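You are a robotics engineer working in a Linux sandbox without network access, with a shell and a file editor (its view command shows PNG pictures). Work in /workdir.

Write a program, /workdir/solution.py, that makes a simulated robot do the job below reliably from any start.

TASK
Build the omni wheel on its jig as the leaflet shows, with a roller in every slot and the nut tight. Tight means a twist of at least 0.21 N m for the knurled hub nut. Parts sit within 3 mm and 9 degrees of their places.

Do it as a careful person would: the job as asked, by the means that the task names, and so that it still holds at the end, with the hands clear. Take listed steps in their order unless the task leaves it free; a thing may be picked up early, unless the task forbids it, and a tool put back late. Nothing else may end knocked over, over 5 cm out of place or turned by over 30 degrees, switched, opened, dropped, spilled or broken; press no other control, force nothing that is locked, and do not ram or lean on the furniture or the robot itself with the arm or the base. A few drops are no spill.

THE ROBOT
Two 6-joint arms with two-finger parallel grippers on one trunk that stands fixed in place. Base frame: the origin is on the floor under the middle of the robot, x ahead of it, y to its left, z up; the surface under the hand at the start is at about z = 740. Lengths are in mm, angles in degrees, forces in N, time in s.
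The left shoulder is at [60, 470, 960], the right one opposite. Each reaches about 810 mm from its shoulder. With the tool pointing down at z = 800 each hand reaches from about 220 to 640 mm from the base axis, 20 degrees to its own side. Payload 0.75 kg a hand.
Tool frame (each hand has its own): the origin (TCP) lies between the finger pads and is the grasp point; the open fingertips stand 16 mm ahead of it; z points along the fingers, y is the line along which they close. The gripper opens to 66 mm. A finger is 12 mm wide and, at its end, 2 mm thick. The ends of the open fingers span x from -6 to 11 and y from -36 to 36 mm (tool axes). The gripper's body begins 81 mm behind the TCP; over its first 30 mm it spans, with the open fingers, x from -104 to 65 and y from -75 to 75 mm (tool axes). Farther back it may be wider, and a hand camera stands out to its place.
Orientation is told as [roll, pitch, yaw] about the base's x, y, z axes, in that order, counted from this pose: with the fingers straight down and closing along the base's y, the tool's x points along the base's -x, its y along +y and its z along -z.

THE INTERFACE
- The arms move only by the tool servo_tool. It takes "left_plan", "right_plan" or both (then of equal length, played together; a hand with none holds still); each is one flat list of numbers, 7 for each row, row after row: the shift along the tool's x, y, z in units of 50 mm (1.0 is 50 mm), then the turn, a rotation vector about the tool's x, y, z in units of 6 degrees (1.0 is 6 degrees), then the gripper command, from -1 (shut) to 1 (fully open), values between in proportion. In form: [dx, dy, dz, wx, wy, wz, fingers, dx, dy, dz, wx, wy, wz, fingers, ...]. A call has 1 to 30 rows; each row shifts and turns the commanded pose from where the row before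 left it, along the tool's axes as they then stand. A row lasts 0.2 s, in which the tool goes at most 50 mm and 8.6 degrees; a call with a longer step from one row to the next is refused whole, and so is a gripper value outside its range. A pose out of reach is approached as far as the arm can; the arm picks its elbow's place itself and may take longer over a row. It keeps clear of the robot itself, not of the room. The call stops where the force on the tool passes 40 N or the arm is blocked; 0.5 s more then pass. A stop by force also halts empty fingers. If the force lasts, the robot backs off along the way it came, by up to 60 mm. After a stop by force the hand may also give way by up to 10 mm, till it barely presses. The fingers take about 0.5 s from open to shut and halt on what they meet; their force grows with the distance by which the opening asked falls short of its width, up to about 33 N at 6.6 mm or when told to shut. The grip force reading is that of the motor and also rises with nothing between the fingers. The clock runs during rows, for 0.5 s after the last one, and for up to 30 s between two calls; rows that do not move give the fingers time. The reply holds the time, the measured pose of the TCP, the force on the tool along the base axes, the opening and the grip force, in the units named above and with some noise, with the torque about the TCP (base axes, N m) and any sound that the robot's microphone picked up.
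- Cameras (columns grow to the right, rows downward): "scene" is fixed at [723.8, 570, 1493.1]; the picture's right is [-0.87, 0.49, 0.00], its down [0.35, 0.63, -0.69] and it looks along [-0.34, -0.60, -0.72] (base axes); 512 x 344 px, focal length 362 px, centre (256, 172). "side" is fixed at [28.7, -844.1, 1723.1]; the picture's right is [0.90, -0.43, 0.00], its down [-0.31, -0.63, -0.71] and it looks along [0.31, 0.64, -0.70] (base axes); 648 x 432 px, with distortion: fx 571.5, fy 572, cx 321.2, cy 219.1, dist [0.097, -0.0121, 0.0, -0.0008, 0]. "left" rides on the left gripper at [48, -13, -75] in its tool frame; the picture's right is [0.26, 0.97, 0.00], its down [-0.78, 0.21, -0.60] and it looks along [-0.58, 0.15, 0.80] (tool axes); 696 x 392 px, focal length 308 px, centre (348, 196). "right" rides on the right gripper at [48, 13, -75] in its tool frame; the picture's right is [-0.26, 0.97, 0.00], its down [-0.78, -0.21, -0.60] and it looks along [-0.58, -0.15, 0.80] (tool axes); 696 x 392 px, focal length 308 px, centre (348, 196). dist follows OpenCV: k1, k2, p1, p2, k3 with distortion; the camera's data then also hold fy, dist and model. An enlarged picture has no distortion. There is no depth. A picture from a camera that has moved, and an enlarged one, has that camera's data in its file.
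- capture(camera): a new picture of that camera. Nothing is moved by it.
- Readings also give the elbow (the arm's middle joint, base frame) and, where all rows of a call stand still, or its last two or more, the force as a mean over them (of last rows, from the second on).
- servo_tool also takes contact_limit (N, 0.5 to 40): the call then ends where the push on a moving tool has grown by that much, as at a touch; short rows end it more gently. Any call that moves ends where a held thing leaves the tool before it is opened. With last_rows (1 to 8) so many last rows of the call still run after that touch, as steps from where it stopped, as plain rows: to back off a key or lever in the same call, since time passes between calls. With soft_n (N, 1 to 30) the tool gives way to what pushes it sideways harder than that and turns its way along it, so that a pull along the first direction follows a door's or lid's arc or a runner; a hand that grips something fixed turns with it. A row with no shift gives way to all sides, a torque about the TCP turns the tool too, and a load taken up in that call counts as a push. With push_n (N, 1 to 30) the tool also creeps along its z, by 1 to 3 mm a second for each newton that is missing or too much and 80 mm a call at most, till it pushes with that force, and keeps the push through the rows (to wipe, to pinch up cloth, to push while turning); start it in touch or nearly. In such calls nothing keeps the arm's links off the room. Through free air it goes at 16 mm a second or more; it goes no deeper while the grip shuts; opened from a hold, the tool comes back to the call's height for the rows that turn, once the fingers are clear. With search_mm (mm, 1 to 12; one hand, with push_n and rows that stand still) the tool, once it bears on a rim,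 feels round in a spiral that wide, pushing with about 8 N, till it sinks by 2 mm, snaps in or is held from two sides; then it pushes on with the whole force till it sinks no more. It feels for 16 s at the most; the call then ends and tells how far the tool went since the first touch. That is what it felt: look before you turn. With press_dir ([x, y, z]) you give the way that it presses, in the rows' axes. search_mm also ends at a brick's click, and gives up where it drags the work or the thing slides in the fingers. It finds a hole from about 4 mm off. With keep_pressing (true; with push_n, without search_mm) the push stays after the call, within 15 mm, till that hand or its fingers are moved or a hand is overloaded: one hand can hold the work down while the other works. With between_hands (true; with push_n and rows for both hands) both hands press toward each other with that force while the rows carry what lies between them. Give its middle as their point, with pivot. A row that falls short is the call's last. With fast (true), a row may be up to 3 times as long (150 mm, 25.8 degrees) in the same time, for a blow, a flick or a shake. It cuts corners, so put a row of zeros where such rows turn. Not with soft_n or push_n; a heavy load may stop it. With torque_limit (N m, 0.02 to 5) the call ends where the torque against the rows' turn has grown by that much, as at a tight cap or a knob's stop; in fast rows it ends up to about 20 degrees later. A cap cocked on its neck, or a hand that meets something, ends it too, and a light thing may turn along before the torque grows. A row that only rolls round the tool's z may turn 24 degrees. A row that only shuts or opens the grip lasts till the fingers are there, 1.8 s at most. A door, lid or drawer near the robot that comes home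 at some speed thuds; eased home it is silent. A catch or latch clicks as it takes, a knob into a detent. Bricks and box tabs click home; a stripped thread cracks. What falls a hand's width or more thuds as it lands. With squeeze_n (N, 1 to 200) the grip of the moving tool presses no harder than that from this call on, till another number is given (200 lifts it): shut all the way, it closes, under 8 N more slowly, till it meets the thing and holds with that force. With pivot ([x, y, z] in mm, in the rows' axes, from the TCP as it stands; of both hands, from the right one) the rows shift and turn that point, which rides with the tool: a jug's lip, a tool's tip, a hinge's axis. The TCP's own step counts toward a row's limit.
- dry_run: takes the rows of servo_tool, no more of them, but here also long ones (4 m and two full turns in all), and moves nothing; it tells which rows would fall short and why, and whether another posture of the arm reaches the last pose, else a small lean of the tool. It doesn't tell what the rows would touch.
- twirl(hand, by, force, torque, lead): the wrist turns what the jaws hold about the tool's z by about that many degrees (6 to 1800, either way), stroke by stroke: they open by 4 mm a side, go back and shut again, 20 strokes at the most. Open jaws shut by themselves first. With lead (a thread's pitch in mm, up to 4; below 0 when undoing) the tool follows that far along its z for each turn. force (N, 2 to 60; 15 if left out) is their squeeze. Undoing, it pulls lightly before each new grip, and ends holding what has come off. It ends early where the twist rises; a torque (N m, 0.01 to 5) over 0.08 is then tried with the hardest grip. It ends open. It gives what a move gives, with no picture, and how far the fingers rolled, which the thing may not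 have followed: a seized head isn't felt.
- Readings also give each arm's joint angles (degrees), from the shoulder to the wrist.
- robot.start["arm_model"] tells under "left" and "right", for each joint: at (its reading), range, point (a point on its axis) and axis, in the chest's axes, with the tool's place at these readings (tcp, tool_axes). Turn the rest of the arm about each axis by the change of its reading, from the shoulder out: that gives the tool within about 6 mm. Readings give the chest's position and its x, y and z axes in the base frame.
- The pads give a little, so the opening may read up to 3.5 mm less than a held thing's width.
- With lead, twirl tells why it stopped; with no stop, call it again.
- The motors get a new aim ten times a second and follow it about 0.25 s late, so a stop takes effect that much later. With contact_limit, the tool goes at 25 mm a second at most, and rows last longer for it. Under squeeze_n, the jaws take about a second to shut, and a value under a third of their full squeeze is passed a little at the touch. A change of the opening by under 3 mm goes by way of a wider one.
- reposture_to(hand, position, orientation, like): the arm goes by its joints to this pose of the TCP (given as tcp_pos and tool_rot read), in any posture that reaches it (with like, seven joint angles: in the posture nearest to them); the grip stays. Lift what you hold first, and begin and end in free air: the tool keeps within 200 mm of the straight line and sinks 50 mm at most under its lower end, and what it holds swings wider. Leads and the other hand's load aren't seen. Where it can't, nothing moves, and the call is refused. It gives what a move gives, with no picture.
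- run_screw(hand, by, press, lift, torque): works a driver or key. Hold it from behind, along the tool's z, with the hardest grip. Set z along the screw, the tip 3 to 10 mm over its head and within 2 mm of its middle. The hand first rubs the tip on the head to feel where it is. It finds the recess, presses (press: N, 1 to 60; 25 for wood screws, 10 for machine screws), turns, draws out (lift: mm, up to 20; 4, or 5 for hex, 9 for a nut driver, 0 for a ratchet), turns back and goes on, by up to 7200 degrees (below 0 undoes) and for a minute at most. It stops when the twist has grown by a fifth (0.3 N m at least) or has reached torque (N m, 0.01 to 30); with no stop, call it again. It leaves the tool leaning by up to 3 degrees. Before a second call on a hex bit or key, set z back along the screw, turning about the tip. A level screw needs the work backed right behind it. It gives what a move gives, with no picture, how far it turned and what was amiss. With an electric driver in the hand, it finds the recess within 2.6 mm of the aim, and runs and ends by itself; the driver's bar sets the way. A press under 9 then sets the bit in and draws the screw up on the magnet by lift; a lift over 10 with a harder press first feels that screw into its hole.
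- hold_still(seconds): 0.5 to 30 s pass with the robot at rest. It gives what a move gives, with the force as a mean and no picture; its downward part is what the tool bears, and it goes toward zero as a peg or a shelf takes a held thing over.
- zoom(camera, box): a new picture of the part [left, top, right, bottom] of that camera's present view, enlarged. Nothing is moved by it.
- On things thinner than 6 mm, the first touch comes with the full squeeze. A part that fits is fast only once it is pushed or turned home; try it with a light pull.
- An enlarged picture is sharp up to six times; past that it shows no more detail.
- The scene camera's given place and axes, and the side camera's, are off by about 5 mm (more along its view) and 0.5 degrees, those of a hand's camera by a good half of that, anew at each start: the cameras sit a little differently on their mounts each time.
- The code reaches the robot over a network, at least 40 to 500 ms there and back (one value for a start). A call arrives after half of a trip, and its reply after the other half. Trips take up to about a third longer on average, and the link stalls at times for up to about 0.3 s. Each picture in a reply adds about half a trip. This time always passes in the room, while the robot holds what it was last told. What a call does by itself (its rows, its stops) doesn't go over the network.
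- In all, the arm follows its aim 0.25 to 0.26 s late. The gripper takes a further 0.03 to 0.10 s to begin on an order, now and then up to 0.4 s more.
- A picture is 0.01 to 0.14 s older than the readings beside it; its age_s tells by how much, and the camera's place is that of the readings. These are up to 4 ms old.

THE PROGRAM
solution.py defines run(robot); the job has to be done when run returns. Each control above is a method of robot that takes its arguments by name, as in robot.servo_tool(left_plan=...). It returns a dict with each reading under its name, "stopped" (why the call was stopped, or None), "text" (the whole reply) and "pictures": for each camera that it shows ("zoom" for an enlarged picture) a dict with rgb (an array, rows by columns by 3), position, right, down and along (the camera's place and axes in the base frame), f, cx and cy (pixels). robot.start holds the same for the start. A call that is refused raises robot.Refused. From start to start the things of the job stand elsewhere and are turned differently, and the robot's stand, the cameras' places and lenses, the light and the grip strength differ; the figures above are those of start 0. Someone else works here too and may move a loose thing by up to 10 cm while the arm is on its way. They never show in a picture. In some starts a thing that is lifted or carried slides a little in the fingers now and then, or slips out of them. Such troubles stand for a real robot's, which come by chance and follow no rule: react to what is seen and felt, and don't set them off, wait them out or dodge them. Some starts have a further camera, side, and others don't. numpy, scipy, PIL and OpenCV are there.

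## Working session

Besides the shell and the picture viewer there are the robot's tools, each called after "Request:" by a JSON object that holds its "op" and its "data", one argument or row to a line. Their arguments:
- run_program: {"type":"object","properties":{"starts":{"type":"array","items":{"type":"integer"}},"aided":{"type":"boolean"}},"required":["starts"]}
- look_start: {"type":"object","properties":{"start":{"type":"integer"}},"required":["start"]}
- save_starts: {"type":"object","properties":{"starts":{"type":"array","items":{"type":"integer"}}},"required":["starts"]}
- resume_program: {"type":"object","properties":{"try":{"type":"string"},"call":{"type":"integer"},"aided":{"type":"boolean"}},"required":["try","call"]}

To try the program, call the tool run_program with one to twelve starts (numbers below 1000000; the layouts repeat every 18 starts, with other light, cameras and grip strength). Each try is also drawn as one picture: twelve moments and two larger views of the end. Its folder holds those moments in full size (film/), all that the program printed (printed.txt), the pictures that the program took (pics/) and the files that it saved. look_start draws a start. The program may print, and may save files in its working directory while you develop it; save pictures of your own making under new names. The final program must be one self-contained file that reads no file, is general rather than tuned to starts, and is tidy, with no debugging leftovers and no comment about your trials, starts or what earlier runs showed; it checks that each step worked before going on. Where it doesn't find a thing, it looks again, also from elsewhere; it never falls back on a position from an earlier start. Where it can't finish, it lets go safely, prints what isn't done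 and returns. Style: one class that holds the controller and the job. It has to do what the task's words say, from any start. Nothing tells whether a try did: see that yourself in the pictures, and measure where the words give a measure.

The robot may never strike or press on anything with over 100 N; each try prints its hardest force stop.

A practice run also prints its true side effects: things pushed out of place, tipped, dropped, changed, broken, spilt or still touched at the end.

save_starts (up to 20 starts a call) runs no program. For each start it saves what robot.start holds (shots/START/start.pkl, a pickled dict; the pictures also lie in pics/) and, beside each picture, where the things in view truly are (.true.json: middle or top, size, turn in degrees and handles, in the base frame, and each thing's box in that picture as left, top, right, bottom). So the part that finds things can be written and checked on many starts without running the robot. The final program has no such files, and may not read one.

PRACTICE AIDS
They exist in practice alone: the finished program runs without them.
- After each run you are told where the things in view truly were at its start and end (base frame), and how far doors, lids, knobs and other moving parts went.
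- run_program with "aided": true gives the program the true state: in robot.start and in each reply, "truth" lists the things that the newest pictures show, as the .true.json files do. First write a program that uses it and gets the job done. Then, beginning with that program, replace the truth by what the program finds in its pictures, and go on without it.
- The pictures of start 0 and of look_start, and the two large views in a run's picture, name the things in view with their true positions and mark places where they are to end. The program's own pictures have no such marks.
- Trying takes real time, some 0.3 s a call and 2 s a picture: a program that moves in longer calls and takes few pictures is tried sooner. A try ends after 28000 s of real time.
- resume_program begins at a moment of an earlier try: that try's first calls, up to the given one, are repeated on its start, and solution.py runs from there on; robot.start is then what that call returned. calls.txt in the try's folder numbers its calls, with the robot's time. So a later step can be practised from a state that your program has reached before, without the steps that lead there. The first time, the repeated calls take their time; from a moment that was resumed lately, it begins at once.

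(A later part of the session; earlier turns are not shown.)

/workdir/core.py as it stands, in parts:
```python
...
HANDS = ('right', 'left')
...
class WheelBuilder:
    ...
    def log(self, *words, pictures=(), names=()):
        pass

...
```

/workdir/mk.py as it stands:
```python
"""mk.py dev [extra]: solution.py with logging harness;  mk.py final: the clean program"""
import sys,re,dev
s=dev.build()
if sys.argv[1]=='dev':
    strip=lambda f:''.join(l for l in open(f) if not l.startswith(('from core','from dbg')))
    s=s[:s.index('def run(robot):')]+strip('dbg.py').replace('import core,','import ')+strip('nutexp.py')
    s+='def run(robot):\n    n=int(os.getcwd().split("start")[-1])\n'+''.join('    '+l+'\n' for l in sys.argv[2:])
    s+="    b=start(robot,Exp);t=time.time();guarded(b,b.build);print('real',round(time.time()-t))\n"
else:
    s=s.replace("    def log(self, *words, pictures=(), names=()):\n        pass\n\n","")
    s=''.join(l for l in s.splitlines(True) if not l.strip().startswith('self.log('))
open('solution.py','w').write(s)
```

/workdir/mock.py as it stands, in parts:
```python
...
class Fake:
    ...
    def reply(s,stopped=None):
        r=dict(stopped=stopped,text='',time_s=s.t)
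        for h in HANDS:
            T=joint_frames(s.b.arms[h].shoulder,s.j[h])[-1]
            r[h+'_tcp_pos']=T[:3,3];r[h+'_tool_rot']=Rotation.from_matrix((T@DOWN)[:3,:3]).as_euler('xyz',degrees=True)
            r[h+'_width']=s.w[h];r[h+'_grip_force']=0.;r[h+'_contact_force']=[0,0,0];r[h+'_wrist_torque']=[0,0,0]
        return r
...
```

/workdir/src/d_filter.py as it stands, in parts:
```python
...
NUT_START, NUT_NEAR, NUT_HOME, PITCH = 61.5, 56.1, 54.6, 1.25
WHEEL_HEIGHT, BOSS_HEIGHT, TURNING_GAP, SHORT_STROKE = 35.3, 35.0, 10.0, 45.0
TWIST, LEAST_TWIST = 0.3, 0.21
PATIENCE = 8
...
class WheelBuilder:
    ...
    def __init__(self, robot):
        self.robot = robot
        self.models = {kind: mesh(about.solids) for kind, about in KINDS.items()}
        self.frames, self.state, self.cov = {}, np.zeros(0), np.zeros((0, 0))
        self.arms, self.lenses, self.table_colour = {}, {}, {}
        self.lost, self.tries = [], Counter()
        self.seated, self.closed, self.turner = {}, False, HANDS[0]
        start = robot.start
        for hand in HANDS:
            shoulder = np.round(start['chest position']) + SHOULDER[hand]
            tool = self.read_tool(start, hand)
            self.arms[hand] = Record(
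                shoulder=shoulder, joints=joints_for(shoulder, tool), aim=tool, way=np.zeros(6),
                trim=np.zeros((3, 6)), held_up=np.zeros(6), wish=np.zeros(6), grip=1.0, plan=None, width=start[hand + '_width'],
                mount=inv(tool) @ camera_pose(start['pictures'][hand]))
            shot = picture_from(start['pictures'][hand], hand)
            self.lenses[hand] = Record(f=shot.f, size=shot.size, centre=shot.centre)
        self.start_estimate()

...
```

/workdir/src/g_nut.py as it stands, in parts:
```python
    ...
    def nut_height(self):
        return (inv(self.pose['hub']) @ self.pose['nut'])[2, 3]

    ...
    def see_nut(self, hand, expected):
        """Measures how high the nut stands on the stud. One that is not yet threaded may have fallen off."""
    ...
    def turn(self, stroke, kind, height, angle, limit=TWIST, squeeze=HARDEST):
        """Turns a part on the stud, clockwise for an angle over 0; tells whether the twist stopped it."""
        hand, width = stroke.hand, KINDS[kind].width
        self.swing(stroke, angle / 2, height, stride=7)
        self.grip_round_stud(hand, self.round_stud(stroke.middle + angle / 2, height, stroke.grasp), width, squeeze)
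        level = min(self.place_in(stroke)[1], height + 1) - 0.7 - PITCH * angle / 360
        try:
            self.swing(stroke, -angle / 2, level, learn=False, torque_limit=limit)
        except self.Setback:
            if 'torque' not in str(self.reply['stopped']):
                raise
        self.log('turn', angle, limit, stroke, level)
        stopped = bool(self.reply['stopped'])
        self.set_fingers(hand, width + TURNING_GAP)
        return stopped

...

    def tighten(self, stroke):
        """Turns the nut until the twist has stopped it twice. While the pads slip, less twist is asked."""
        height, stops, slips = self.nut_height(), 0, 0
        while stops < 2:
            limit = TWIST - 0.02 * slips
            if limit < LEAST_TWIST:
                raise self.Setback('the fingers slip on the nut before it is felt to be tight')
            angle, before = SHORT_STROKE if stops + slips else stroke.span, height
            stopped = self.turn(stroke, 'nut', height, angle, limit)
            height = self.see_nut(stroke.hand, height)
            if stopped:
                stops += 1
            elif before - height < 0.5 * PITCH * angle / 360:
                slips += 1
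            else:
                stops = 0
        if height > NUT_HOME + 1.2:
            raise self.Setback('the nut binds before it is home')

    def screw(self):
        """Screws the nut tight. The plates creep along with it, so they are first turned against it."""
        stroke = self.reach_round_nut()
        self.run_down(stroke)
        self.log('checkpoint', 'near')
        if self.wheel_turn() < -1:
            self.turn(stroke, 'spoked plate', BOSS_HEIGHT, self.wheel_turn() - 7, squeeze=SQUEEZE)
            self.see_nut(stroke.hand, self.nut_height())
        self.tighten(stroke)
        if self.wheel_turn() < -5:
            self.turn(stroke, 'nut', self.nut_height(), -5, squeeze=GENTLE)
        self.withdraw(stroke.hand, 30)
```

```bash
cd /workdir && cat > /tmp/slid.py <<'E'
import glob,re,numpy as np
for f in sorted(glob.glob('/workdir/runs/02[0-7]*/log.txt')):
    out=[];cur='';k=0
    for l in open(f):
        w=l.split()
        if len(w)>2 and w[1]=='plan': cur=w[3]
        if len(w)>2 and w[1]=='shut': k+=1;first=True
        if ' in hand ' in l:
            v=[float(x) for x in re.findall(r'-?\d+\.\d+',l)]
            if len(v)>=7 and (np.linalg.norm(v[1:4])>4 or np.linalg.norm(v[4:7])>7): out.append(f'{k}:{cur}({np.linalg.norm(v[1:4]):.0f}mm,{np.linalg.norm(v[4:7]):.0f}d,s{v[0]})')
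    print(f.split('/')[-2],k,' '.join(out))
E
python3 /tmp/slid.py | cut -c1-220
```

```text
020_start13 1 
020_start3 1 
020_start5 1 
020_start6 1 
020_start7 1 
020_start8 1 
021_start13 1 
021_start29 1 
021_start3 3 
021_start34 3 
021_start5 3 
021_start6 3 
021_start7 4 
021_start8 3 
022_start15 5 
022_start16 5 
022_start34 5 
022_start39 17 
022_start41 17 
022_start42 18 
022_start43 17 
022_start44 17 16:collar(3mm,10d,s0.79)
022_start47 13 
022_start48 20 1:hub(5mm,1d,s0.78) 3:slotted(8mm,6d,s0.75)
022_start5 5 
022_start50 1 1:hub(7mm,7d,s0.33) 1:hub(3mm,13d,s0.37) 1:hub(6mm,6d,s0.54) 1:hub(6mm,8d,s0.56) 1:hub(7mm,9d,s0.57) 1:hub(7mm,10d,s0.54) 1:hub(7mm,11d,s0.58)
023_start34 0 
024_start11 0 
024_start12 17 
024_start14 17 
024_start17 17 
024_start21 17 
024_start22 17 
024_start24 17 
024_start25 17 
024_start26 18 
024_start28 17 
024_start47 0 
024_start50 17 
025_start14 0 
026_start11 2 
026_start14 5 
026_start24 5 
026_start25 5 
026_start26 5 
026_start47 2 
027_start15 5 4:collar(4mm,1d,s0.87)
027_start24 5 
027_start28 5 3:spoked(5mm,4d,s0.75)
027_start41 3 
```

```bash
cd /workdir && for r in 024_start14 024_start26 024_start25 024_start50 026_start14 026_start25; do echo == $r; grep -E '^[0-9]+ (turn|nut|SETBACK|[XY] )' runs/$r/log.txt | awk '$2=="nut"{z=$4} $2=="turn" && z<55.9{print z, $0} $2=="SETBACK"||$2=="X"||$2=="Y"{print}' | sed 's/ e \[[^]]*\]//; s/ F \[[^]]*\]//' | head -24 | cut -c1-170; done
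```

```text
== 024_start14
55.78 599 turn -11.26 lim 0.30 got -11.13 M -0.06 w 31.60 12.90   H(0,0,782 y1 t0) L(0,0,767 y6 t0) P(0,1,786 y7 t1)
55.79 605 turn 82.00 lim 0.30 got 82.17 M 0.11 w 29.20 19.70   H(1,0,783 y-3 t1) L(0,0,767 y2 t1) P(1,0,785 y3 t1)
55.45 615 turn 82.00 lim 0.30 got 81.19 M 0.24 w 28.60 19.90   H(0,0,783 y-4 t0) L(0,0,767 y1 t0) P(0,0,785 y2 t0)
55.23 622 turn 82.00 lim 0.30 got 81.58 M 0.17 w 28.50 20.10   H(0,0,782 y-4 t0) L(0,0,767 y1 t0) P(0,0,785 y2 t0)
54.95 629 turn 82.00 lim 0.30 got 81.94 M 0.24 w 29.00 19.60   H(0,0,783 y-4 t1) L(0,0,767 y1 t1) P(0,1,785 y1 t1)
54.67 637 turn 82.00 lim 0.30 got 82.17 M 0.21 w 28.60 20.50   H(0,0,783 y-4 t0) L(0,0,767 y1 t0) P(1,0,785 y1 t0)
54.38 644 turn 82.00 lim 0.30 got 82.05 M 0.38 w 28.40 20.30   H(0,0,783 y-4 t1) L(0,0,767 y0 t1) P(0,0,785 y0 t1)
54.27 651 turn 45.00 lim 0.28 got 45.68 M 0.25 w 28.50 19.90   H(0,0,783 y-4 t0) L(0,0,767 y-1 t0) P(0,0,785 y0 t0)
54.38 660 turn 45.00 lim 0.26 got 45.95 M 0.21 w 28.50 19.80   H(0,0,783 y-4 t1) L(0,0,767 y-1 t1) P(0,0,785 y0 t1)
54.38 668 turn 45.00 lim 0.24 got 45.41 M 0.15 w 28.90 20.20   H(0,0,783 y-4 t1) L(0,0,767 y-1 t1) P(0,0,785 y-1 t1)
54.40 675 turn 45.00 lim 0.22 got 45.20 M 0.12 w 28.80 19.90   H(0,0,783 y-4 t1) L(0,0,767 y-1 t1) P(0,0,785 y-1 t1)
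678 SETBACK the fingers slip on the nut before it is felt to be tight
54.25 690 turn 82.00 lim 0.30 got 83.07 M 0.06 w 24.80 20.00   H(-4,-2,786 y0 t7) L(-2,-1,771 y2 t7) P(-4,-1,789 y3 t7)
54.22 698 turn 45.00 lim 0.28 got 45.66 M 0.11 w 29.10 19.90   H(0,0,783 y-4 t0) L(0,0,767 y-2 t0) P(0,0,785 y-2 t0)
54.38 705 turn 45.00 lim 0.26 got 45.72 M 0.19 w 29.00 19.80   H(0,0,783 y-4 t1) L(0,0,767 y-2 t1) P(0,0,785 y-2 t1)
54.38 712 turn 45.00 lim 0.24 got 45.93 M 0.23 w 29.10 19.90   H(0,0,783 y-4 t0) L(0,0,767 y-2 t0) P(0,0,785 y-2 t0)
54.41 719 turn 45.00 lim 0.22 got 46.09 M 0.21 w 28.50 20.30   H(-1,-1,783 y-4 t2) L(0,-1,768 y-3 t2) P(0,-1,786 y-3 t2)
722 SETBACK the fingers slip on the nut before it is felt to be tight
54.25 732 turn -8.19 lim 0.30 got -7.75 M -0.15 w 31.70 13.30   H(0,0,783 y4 t1) L(0,0,767 y5 t1) P(1,1,785 y5 t1)
54.34 739 turn 82.00 lim 0.30 got 83.15 M 0.08 w 26.70 20.30   H(-3,-1,786 y-3 t6) L(-1,-1,770 y-2 t6) P(-2,-1,788 y-2 t6)
54.15 745 turn 82.00 lim 0.30 got 81.90 M 0.34 w 28.40 20.00   H(0,0,783 y-4 t1) L(0,0,767 y-4 t1) P(0,0,785 y-4 t1)
54.22 753 turn 45.00 lim 0.28 got 45.00 M 0.29 w 29.00 20.00   H(0,0,783 y-4 t0) L(0,0,767 y-4 t0) P(1,0,785 y-4 t0)
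54.30 761 turn 45.00 lim 0.26 got 44.83 M 0.30 w 29.10 19.40   H(0,0,782 y-4 t0) L(0,0,767 y-4 t0) P(0,0,785 y-4 t0)
54.34 768 turn 45.00 lim 0.24 got 45.08 M 0.27 w 28.90 19.70   H(0,0,783 y-4 t0) L(0,0,767 y-5 t0) P(1,0,785 y-5 t0)
== 024_start26
174 SETBACK the roller does not go in
55.60 645 turn 82.00 lim 0.30 got 81.29 M 0.21 w 28.90 25.70   H(0,0,783 y-4 t1) L(0,0,767 y-1 t1) P(1,0,785 y-1 t1)
55.37 654 turn 82.00 lim 0.30 got 81.26 M 0.23 w 28.60 25.90   H(0,0,783 y-4 t1) L(0,0,767 y-1 t1) P(1,-1,785 y-1 t1)
55.08 661 turn 82.00 lim 0.30 got 81.51 M 0.22 w 28.60 26.20   H(0,0,783 y-4 t1) L(0,0,767 y-1 t1) P(1,0,785 y-1 t1)
54.78 668 turn 82.00 lim 0.30 got 81.49 M 0.31 w 29.10 25.80   H(0,0,783 y-4 t1) L(0,0,767 y-2 t1) P(1,0,785 y-2 t1)
54.55 676 turn 82.00 lim 0.30 got 45.51 M -0.03 w 28.40 26.30 STOP  H(0,0,783 y0 t0) L(0,0,767 y1 t0) P(1,0,785 y1 t0)
54.44 684 turn 45.00 lim 0.30 got 44.74 M 0.18 w 28.30 26.00   H(0,0,783 y-4 t1) L(0,0,767 y-3 t1) P(1,-1,785 y-3 t1)
54.51 690 turn 45.00 lim 0.28 got 44.94 M 0.16 w 28.50 26.40   H(0,0,783 y-4 t1) L(0,0,767 y-3 t1) P(0,-1,785 y-3 t1)
54.50 697 turn 45.00 lim 0.26 got 44.40 M 0.14 w 28.70 25.80   H(0,0,783 y-4 t1) L(0,0,767 y-3 t1) P(1,-1,785 y-3 t1)
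54.51 704 turn 45.00 lim 0.24 got 44.27 M 0.16 w 28.50 25.30   H(0,0,782 y-4 t0) L(0,0,767 y-4 t0) P(1,0,785 y-4 t0)
54.52 711 turn 45.00 lim 0.22 got 44.59 M 0.14 w 28.70 25.90   H(0,0,783 y-4 t1) L(0,0,767 y-4 t1) P(0,-1,785 y-4 t1)
714 SETBACK the fingers slip on the nut before it is felt to be tight
54.49 725 turn -10.76 lim 0.30 got -10.60 M -0.16 w 31.60 15.50   H(0,0,783 y4 t1) L(0,0,767 y4 t1) P(1,0,785 y4 t1)
54.55 731 turn 82.00 lim 0.30 got 81.92 M 0.11 w 26.50 25.70   H(-4,-2,787 y-3 t7) L(-2,-1,771 y-3 t7) P(-3,-2,789 y-3 t7)
54.38 737 turn 82.00 lim 0.30 got 81.11 M 0.44 w 28.60 25.70   H(0,0,783 y-4 t1) L(0,0,767 y-5 t1) P(0,0,785 y-6 t1)
54.38 744 turn 45.00 lim 0.28 got 3.02 M -0.05 w 28.60 26.10 STOP  H(0,0,783 y-3 t1) L(0,0,767 y-4 t1) P(0,0,785 y-4 t1)
54.49 753 turn 45.00 lim 0.28 got 5.52 M -0.02 w 28.50 25.60 STOP  H(0,0,782 y-4 t0) L(0,0,767 y-5 t0) P(1,0,785 y-5 t0)
54.51 764 turn -5 lim 0.30 got -5.09 M -0.03 w 29.10 7.10   H(0,0,783 y2 t0) L(0,0,767 y1 t0) P(1,0,785 y1 t0)
== 024_start25
55.85 577 turn 78.00 lim 0.30 got 76.89 M 0.21 w 28.70 21.00   H(0,0,782 y-4 t0) L(0,0,767 y1 t0) P(0,-1,785 y2 t0)
55.59 587 turn 78.00 lim 0.30 got 77.51 M 0.22 w 29.30 21.20   H(0,0,783 y-4 t0) L(0,0,767 y1 t0) P(0,-1,785 y2 t0)
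55.33 594 turn 78.00 lim 0.30 got 77.42 M 0.25 w 28.40 20.70   H(0,0,783 y-4 t1) L(0,0,767 y1 t1) P(0,-1,785 y2 t1)
55.06 601 turn 78.00 lim 0.30 got 77.24 M 0.19 w 29.00 20.40   H(0,0,783 y-4 t0) L(0,0,767 y1 t0) P(-1,-1,785 y2 t0)
54.81 608 turn 78.00 lim 0.30 got 76.73 M 0.32 w 28.40 21.00   H(0,0,783 y-4 t0) L(0,0,767 y0 t0) P(-1,-1,785 y1 t0)
54.69 615 turn 45.00 lim 0.28 got 44.27 M 0.29 w 29.20 21.00   H(0,0,783 y-4 t0) L(0,0,767 y-1 t0) P(0,-1,785 y0 t0)
54.58 622 turn 45.00 lim 0.28 got 44.13 M 0.26 w 29.00 21.00   H(0,0,783 y-4 t0) L(0,0,767 y-1 t0) P(0,-1,785 y0 t0)
54.56 630 turn 45.00 lim 0.26 got 43.93 M 0.32 w 29.00 20.90   H(0,0,783 y-4 t1) L(0,0,767 y-2 t1) P(0,-1,785 y-1 t1)
54.54 638 turn 45.00 lim 0.24 got 9.01 M -0.01 w 28.80 21.20 STOP  H(0,0,783 y-4 t1) L(0,0,767 y-1 t1) P(-1,-1,785 y-1 t1)
54.50 644 turn 45.00 lim 0.24 got 8.67 M -0.05 w 28.50 20.60 STOP  H(0,0,783 y-4 t1) L(0,0,767 y-1 t1) P(-1,-1,785 y-1 t1)
== 024_start50
145 SETBACK the roller is no longer where it was
254 SETBACK the roller is no longer where it was
55.74 607 turn 84.00 lim 0.30 got 84.49 M -0.09 w 28.80 23.00   H(0,0,783 y-4 t0) L(0,0,767 y1 t0) P(0,1,785 y2 t0)
55.50 618 turn 84.00 lim 0.30 got 83.05 M 0.14 w 28.70 22.80   H(0,0,783 y-4 t1) L(0,0,767 y1 t1) P(0,0,785 y2 t1)
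55.20 628 turn 84.00 lim 0.30 got 84.41 M 0.16 w 28.80 23.50   H(0,0,783 y-4 t1) L(0,0,767 y1 t1) P(0,1,785 y2 t1)
54.89 639 turn 84.00 lim 0.30 got 84.94 M 0.31 w 28.80 22.60   H(1,0,783 y-4 t1) L(0,0,767 y0 t1) P(1,0,785 y1 t1)
54.60 645 turn 84.00 lim 0.30 got 80.70 M -0.19 w 28.50 23.00 STOP  H(0,0,782 y-3 t0) L(0,0,767 y0 t0) P(0,0,785 y0 t0)
54.53 655 turn 45.00 lim 0.30 got 43.89 M 0.30 w 29.20 22.90   H(0,0,783 y-4 t1) L(0,0,767 y-2 t1) P(0,0,785 y-1 t1)
54.52 663 turn 45.00 lim 0.28 got 7.86 M -0.06 w 28.70 23.20 STOP  H(0,0,783 y-3 t1) L(0,0,767 y-1 t1) P(0,1,785 y-1 t1)
== 026_start14
55.63 312 turn 80.00 lim 0.30 got 79.82 M 0.19 w 29.00 20.20   H(0,0,783 y-4 t1) L(0,0,767 y-4 t1) P(0,0,785 y3 t1)
55.36 319 turn 80.00 lim 0.30 got 79.66 M 0.27 w 28.60 20.30   H(0,0,783 y-4 t0) L(0,0,767 y-6 t0) P(0,0,785 y0 t0)
55.16 327 turn 80.00 lim 0.30 got 78.90 M 0.36 w 28.70 20.20   H(0,0,783 y-4 t1) L(0,0,767 y-7 t1) P(0,1,785 y-1 t1)
55.01 334 turn 80.00 lim 0.30 got 80.12 M 0.37 w 28.60 19.90   H(0,0,783 y-4 t1) L(0,0,767 y-8 t1) P(0,0,785 y-1 t1)
55.01 341 turn 45.00 lim 0.28 got 45.11 M 0.23 w 29.40 20.10   H(0,0,783 y-4 t0) L(0,0,767 y-8 t0) P(0,0,785 y-1 t0)
55.00 348 turn 45.00 lim 0.26 got 45.31 M 0.27 w 29.30 19.90   H(0,0,783 y-4 t0) L(0,0,767 y-8 t0) P(0,0,785 y-2 t0)
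55.00 355 turn 45.00 lim 0.24 got 7.32 M -0.04 w 28.60 20.20 STOP  H(0,0,783 y-4 t1) L(0,0,767 y-8 t1) P(0,0,785 y-2 t1)
55.10 362 turn 45.00 lim 0.24 got 7.36 M -0.05 w 28.70 20.00 STOP  H(0,0,783 y-4 t0) L(0,0,767 y-8 t0) P(0,0,785 y-2 t0)
366 X begin at [15.19 54.92] M 0.02 w 39.30  H(0,0,782 y-4 t0) L(0,0,767 y-8 t0) P(0,0,785 y-2 t0)
367 X step grip0 at [13.61 54.69] M 0.10 w 39.30  H(0,0,782 y-4 t0) L(0,0,767 y-8 t0) P(0,0,785 y-2 t0)
368 X step grip0 at [11.76 54.65] M 0.09 w 39.30  H(0,0,782 y-4 t0) L(0,0,767 y-8 t0) P(0,0,785 y-2 t0)
369 X step grip0 at [9.18 54.80] M 0.15 w 39.30  H(0,0,782 y-4 t0) L(0,0,767 y-8 t0) P(0,0,785 y-2 t0)
370 X step grip0 at [7.32 54.64] M 0.08 w 39.30  H(0,0,782 y-4 t0) L(0,0,767 y-8 t0) P(0,0,785 y-2 t0)
371 X step grip0 at [5.43 53.98] M 0.12 w 39.30  H(0,0,782 y-4 t0) L(0,0,767 y-8 t0) P(0,0,785 y-2 t0)
372 X step grip0 at [3.37 52.86] M 0.05 w 39.30  H(0,0,782 y-4 t0) L(0,0,767 y-8 t0) P(0,0,785 y-2 t0)
373 X step grip0 at [1.13 53.69] M 0.09 w 39.30  H(0,0,782 y-4 t0) L(0,0,767 y-8 t0) P(0,0,785 y-2 t0)
374 X step grip0 at [-1.11 51.40] M 0.04 w 39.30  H(0,0,782 y-4 t0) L(0,0,767 y-8 t0) P(0,0,785 y-2 t0)
375 X step grip0 at [-3.20 50.89] M 0.04 w 39.30  H(0,0,782 y-4 t0) L(0,0,767 y-8 t0) P(0,0,785 y-2 t0)
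376 X step grip0 at [-5.02 55.96] M -0.02 w 39.30  H(0,0,782 y-4 t0) L(0,0,767 y-8 t0) P(0,0,785 y-2 t0)
377 X hold at [-5.04 56.37] M -0.02 w 39.30  H(0,0,782 y-4 t0) L(0,0,767 y-8 t0) P(0,0,785 y-2 t0)
378 X hold at [-5.03 56.57] M -0.02 w 39.30  H(0,0,782 y-4 t0) L(0,0,767 y-8 t0) P(0,0,785 y-2 t0)
379 X open at [-5.03 56.77] M -0.02 w 39.30  H(0,0,782 y-4 t0) L(0,0,767 y-8 t0) P(0,0,785 y-2 t0)
383 X begin at [16.32 57.49] M -0.01 w 28.50  H(0,0,783 y-4 t1) L(0,0,767 y-8 t1) P(0,0,785 y-2 t1)
384 X step grip1 at [15.20 57.39] M 0.28 w 28.50  H(0,0,783 y-4 t1) L(0,0,767 y-9 t1) P(0,0,785 y-2 t1)
== 026_start25
55.69 323 turn 78.00 lim 0.30 got 77.87 M 0.16 w 29.00 20.90   H(0,0,783 y-4 t0) L(0,0,767 y-5 t0) P(1,0,785 y6 t0)
55.47 330 turn 78.00 lim 0.30 got 77.23 M 0.17 w 28.80 21.10   H(0,0,783 y-4 t0) L(0,0,767 y-5 t0) P(0,0,785 y6 t0)
55.24 337 turn 78.00 lim 0.30 got 78.08 M 0.19 w 28.60 21.50   H(0,0,783 y-4 t1) L(0,0,767 y-5 t1) P(1,-1,785 y5 t1)
54.93 343 turn 78.00 lim 0.30 got 77.29 M 0.31 w 28.30 21.20   H(1,0,783 y-4 t1) L(1,0,767 y-6 t1) P(1,0,785 y4 t1)
54.75 352 turn 78.00 lim 0.30 got 63.99 M -0.17 w 28.40 21.00 STOP  H(1,0,783 y-4 t1) L(0,0,767 y-7 t1) P(1,0,785 y4 t1)
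54.63 360 turn 45.00 lim 0.30 got 44.48 M 0.24 w 28.50 21.40   H(0,0,783 y-4 t0) L(0,0,767 y-7 t0) P(0,-1,785 y3 t0)
54.59 373 turn 45.00 lim 0.28 got 43.97 M 0.22 w 28.40 21.20   H(0,0,783 y-4 t0) L(0,0,767 y-7 t0) P(0,-1,785 y3 t0)
54.60 380 turn 45.00 lim 0.26 got 44.46 M 0.17 w 28.60 20.90   H(0,0,783 y-4 t1) L(0,0,767 y-7 t1) P(0,-1,785 y3 t1)
54.57 387 turn 45.00 lim 0.24 got 44.48 M 0.18 w 28.80 20.90   H(0,0,783 y-4 t0) L(0,0,767 y-8 t0) P(0,0,785 y3 t0)
54.58 394 turn 45.00 lim 0.22 got 44.43 M 0.22 w 28.80 21.00   H(0,0,782 y-4 t0) L(0,0,767 y-8 t0) P(0,0,785 y2 t0)
397 X the fingers slip on the nut before it is felt to be tight
398 X begin at [14.92 52.45] M -0.15 w 39.70  H(0,0,782 y-4 t0) L(0,0,767 y-8 t0) P(0,0,785 y3 t0)
399 X step grip0 at [13.59 49.71] M 0.07 w 39.70  H(0,0,782 y-4 t0) L(0,0,767 y-8 t0) P(0,0,785 y3 t0)
400 X step grip0 at [11.47 48.21] M 0.05 w 39.70  H(0,0,782 y-4 t0) L(0,0,767 y-8 t0) P(0,0,785 y3 t0)
401 X step grip0 at [9.53 48.98] M 0.05 w 39.70  H(0,0,782 y-4 t0) L(0,0,767 y-8 t0) P(0,0,785 y3 t0)
402 X step grip0 at [7.50 52.92] M 0.10 w 39.70  H(0,0,782 y-4 t0) L(0,0,767 y-8 t0) P(0,0,785 y3 t0)
403 X step grip0 at [5.42 49.55] M 0.07 w 39.70  H(0,0,782 y-4 t0) L(0,0,767 y-8 t0) P(0,0,785 y3 t0)
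404 X step grip0 at [3.42 50.63] M 0.00 w 39.70  H(0,0,782 y-4 t0) L(0,0,767 y-8 t0) P(0,0,785 y3 t0)
405 X step grip0 at [1.39 51.83] M 0.04 w 39.70  H(0,0,782 y-4 t0) L(0,0,767 y-8 t0) P(0,0,785 y3 t0)
406 X step grip0 at [-0.62 51.86] M 0.04 w 39.70  H(0,0,782 y-4 t0) L(0,0,767 y-8 t0) P(0,0,785 y3 t0)
407 X step grip0 at [-2.32 52.58] M 0.07 w 39.70  H(0,0,782 y-4 t0) L(0,0,767 y-8 t0) P(0,0,785 y3 t0)
408 X step grip0 at [-4.64 51.67] M 0.08 w 39.70  H(0,0,782 y-4 t0) L(0,0,767 y-8 t0) P(0,0,785 y3 t0)
409 X hold at [-4.85 51.65] M 0.08 w 39.70  H(0,0,782 y-4 t0) L(0,0,767 y-8 t0) P(0,0,785 y3 t0)
410 X hold at [-4.85 51.75] M 0.02 w 39.70  H(0,0,782 y-4 t0) L(0,0,767 y-8 t0) P(0,0,785 y3 t0)
```

```bash
cd /workdir && cp -r src old/src_027 && cat ed.py && python3 - <<'E'
import re
p='/workdir/src/g_nut.py';s=open(p).read()
a=s.index('    def tighten(self');b=s.index('    def screw(self')
s=s[:a]+'''    def tighten(self, stroke):
        """Turns the nut until the twist has stopped it twice, or until it stays put in the hardest grip.

        Weak fingers slip under the full twist, so while the nut stays put less is asked, down to what is due.
        """
        mark = height = self.nut_height()
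        stops = slips = 0
        while stops < 2 and slips < 6:
            angle = SHORT_STROKE if self.snug else stroke.span
            stopped = self.turn(stroke, 'nut', height, angle, max(TWIST - 0.03 * slips, DUE_TWIST))
            height = self.see_nut(stroke.hand, height)
            if stopped:
                stops += 1
            elif mark - height < 0.5 * PITCH * stroke.span / 360:
                slips += 1
            else:
                mark, stops, slips = height, 0, 0
            self.snug = self.snug or stops + slips > 0
        if height > NUT_HOME + 1.2:
            raise self.Setback('the nut binds before it is home')
        if not stops and self.hold * TWIST_PER_NEWTON < DUE_TWIST:
            raise self.Setback('the fingers slip on the nut before it is tight')

'''+s[b:]
s=s.replace("""        stopped = bool(self.reply['stopped'])
""","""        stopped, self.hold = bool(self.reply['stopped']), self.reply[hand + '_grip_force']
""")
open(p,'w').write(s)
p='/workdir/src/d_filter.py';s=open(p).read()
s=s.replace("TWIST, LEAST_TWIST = 0.3, 0.21","TWIST, DUE_TWIST, TWIST_PER_NEWTON = 0.3, 0.21, 0.012")
s=s.replace("        self.seated, self.closed, self.turner = {}, False, HANDS[0]\n","        self.seated, self.snug, self.closed = {}, False, False\n        self.turner, self.hold = HANDS[0], 0.0\n")
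open(p,'w').write(s)
E
python3 mk.py dev && python3 -W ignore /tmp/m.py 2>&1 | tail -5; cat /tmp/m.py; cat mock.py | head -80
```

```text
A,B,C,D,E,F,G,H=['/workdir/src/'+x for x in 'a_geometry.py b_models.py c_pictures.py d_filter.py e_motion.py f_plan.py g_job.py h_run.py'.split()]
def sub(f,a,b,n=1):
    s=open(f).read();assert s.count(a)>=1,(f,a);open(f,'w').write(s.replace(a,b) if n==0 else s.replace(a,b,n))
def between(f,a,b,new):
    s=open(f).read();i=s.index(a);j=s.index(b,i) if b else len(s);open(f,'w').write(s[:i]+new+s[j:])
    ~~~~~~~~~~~~^^^^^^^^
  File "/workdir/core.py", line 1563, in tighten
    angle = SHORT_STROKE if self.snug else stroke.span
                            ^^^^^^^^^
AttributeError: 'M' object has no attribute 'snug'
import sys,glob,os;sys.path.insert(0,'/workdir');os.chdir('/tmp')
from mock import *
from nutexp import Exp
ck='/workdir/runs/020_start3/ck_18.pkl'
b=mock(Exp,ck,quiet=('settle','refine','checkpoint','grasp','shut','locate','gate','down','in hand','plan','sits','grip','turn'));b.lost=[];b.tries=Counter();b.closed=False
for a in b.arms.values(): a.held_up=np.zeros(6)
ev={3:'slip',9:'slip',14:'stop',20:'stop'};cnt=[0]
def hook(s,h,a):
    if b.held_by(h) and len(a[h+'_plan'])>70:
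        cnt[0]+=1;e=ev.get(cnt[0])
        if e: 
            s.aim[h]=joint_frames(b.arms[h].shoulder,s.j[h])[-1]
            if e=='slip':
                s.w[h]=0.;n=b.held_by(h);b._back=(n,b.things[n])
            return e
b.robot.hook=hook
def review(p):
    if getattr(b,'_back',None) and b._back[0] not in b.things:
        n,k=b._back;b.things[n]=k;b.attach(n,'table',b.homes[n],np.zeros(6));b.update_poses()
b.review=review
see=b.see_nut
b.see_nut=lambda h,z:see(h,max(62-b.robot.turned*0.28,54.6))
yaw=iter([-3,-3,-6,0,0,0]);real=b.wheel_turn
import inspect
b.wheel_turn=lambda:next(yaw) if inspect.stack()[1].function=='screw' else real()
b.build();print(b.robot.t,b.closed)
"""kinematic stand-in for smoke tests of the job logic (no vision, no contact)"""
from dbg import *
class Fake:
    class Refused(Exception): pass
    def __init__(s,b):
        s.b=b;s.n=0;s.aim={h:b.arms[h].aim.copy() for h in HANDS};s.j={h:b.arms[h].joints.copy() for h in HANDS};s.w={h:66.0 for h in HANDS};s.t=0;s.start={};s.log=[];s.turned=0;s.hook=None
    def reply(s,stopped=None):
        r=dict(stopped=stopped,text='',time_s=s.t)
        for h in HANDS:
            T=joint_frames(s.b.arms[h].shoulder,s.j[h])[-1]
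            r[h+'_tcp_pos']=T[:3,3];r[h+'_tool_rot']=Rotation.from_matrix((T@DOWN)[:3,:3]).as_euler('xyz',degrees=True)
            r[h+'_width']=s.w[h];r[h+'_grip_force']=0.;r[h+'_contact_force']=[0,0,0];r[h+'_wrist_torque']=[0,0,0]
        return r
    def servo_tool(s,**a):
        s.n+=1;stop=None
        for h in HANDS:
            if h+'_plan' not in a: continue
            rows=np.reshape(a[h+'_plan'],(-1,7));assert len(rows)<=30 and np.isfinite(rows).all()
            for r in rows:
                s.aim[h]=s.aim[h]@motion(r[:6]*[50,50,50,6,6,6]);s.t+=.2
            q=joints_for(s.b.arms[h].shoulder,s.aim[h]);assert np.isfinite(q).all(),'out of reach'
            s.j[h]=q-friction_lag(q,s.b.arms[h].way)
            g=rows[-1,6]
            if g>-1: s.w[h]=(g+1)*33
            elif not s.b.held_by(h):
                tip=apply(s.b.pose[h],FINGERTIP);n=min((n for n in s.b.things if n!='jig'),key=lambda n:norm(apply(s.b.pose[n],s.b.model_of(n).middle)-tip))
                s.w[h]=KINDS[s.b.things[n]].width-0.9
            if 'torque_limit' in a:
                s.turned+=1
                if s.turned>getattr(s,'strokes',28): stop='the torque has grown';s.aim[h]=joint_frames(s.b.arms[h].shoulder,s.j[h])[-1]
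            if s.hook: stop=s.hook(s,h,a) or stop
        s.t+=.7
        return s.reply(stop)
    def reposture_to(s,hand,position,orientation):
        s.n+=1;T=shift(*position);T[:3,:3]=Rotation.from_euler('xyz',orientation,degrees=True).as_matrix();s.aim[hand]=T@DOWN
        s.j[hand]=joints_for(s.b.arms[hand].shoulder,s.aim[hand]);return s.reply()
def mock(cls,ck,quiet=('settle','refine','checkpoint','grasp','shut','locate','gate','down','in hand')):
    class M(cls):
        share=staticmethod(lambda name:0.8)
        def log(s,*w,pictures=(),names=()):
            if w[0] not in quiet: print(s.robot.n,*map(fmt,w))
        def look(s,camera,point=None,radius=0.):
            s.robot.n+=1;s.update_poses();return Record(camera=camera)
        def fit(s,pictures,names,near=0,rough=0):
            s.update_poses();return {n:s.share(n) for n in names}
        def shows(s,p,n): return 1.,1.
        def review(s,p): pass
    b=M.__new__(M);b.models={k:mesh(a.solids) for k,a in KINDS.items()}
    b.__dict__.update(pickle.load(open(ck,'rb')));b.robot=Fake(b);b.reply=b.robot.reply();return b
```

```bash
cd /workdir && sed -i 's/b.closed=False$/b.closed=False;b.snug=False;b.hold=20./' /tmp/m.py && python3 -W ignore /tmp/m.py 2>&1 | tail -3; tail -4 solution.py
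```

```text
510 nut 54.60 54.60 0.80 0.00 [0.00 0.00 0.00 0.00 0.00 0.00]
The wheel is built and its nut is tight.
841.4000000000427 True
        for k in range(4): span('out',-1,HARDEST)
def run(robot):
    n=int(os.getcwd().split("start")[-1])
    b=start(robot,Exp);t=time.time();guarded(b,b.build);print('real',round(time.time()-t))
```

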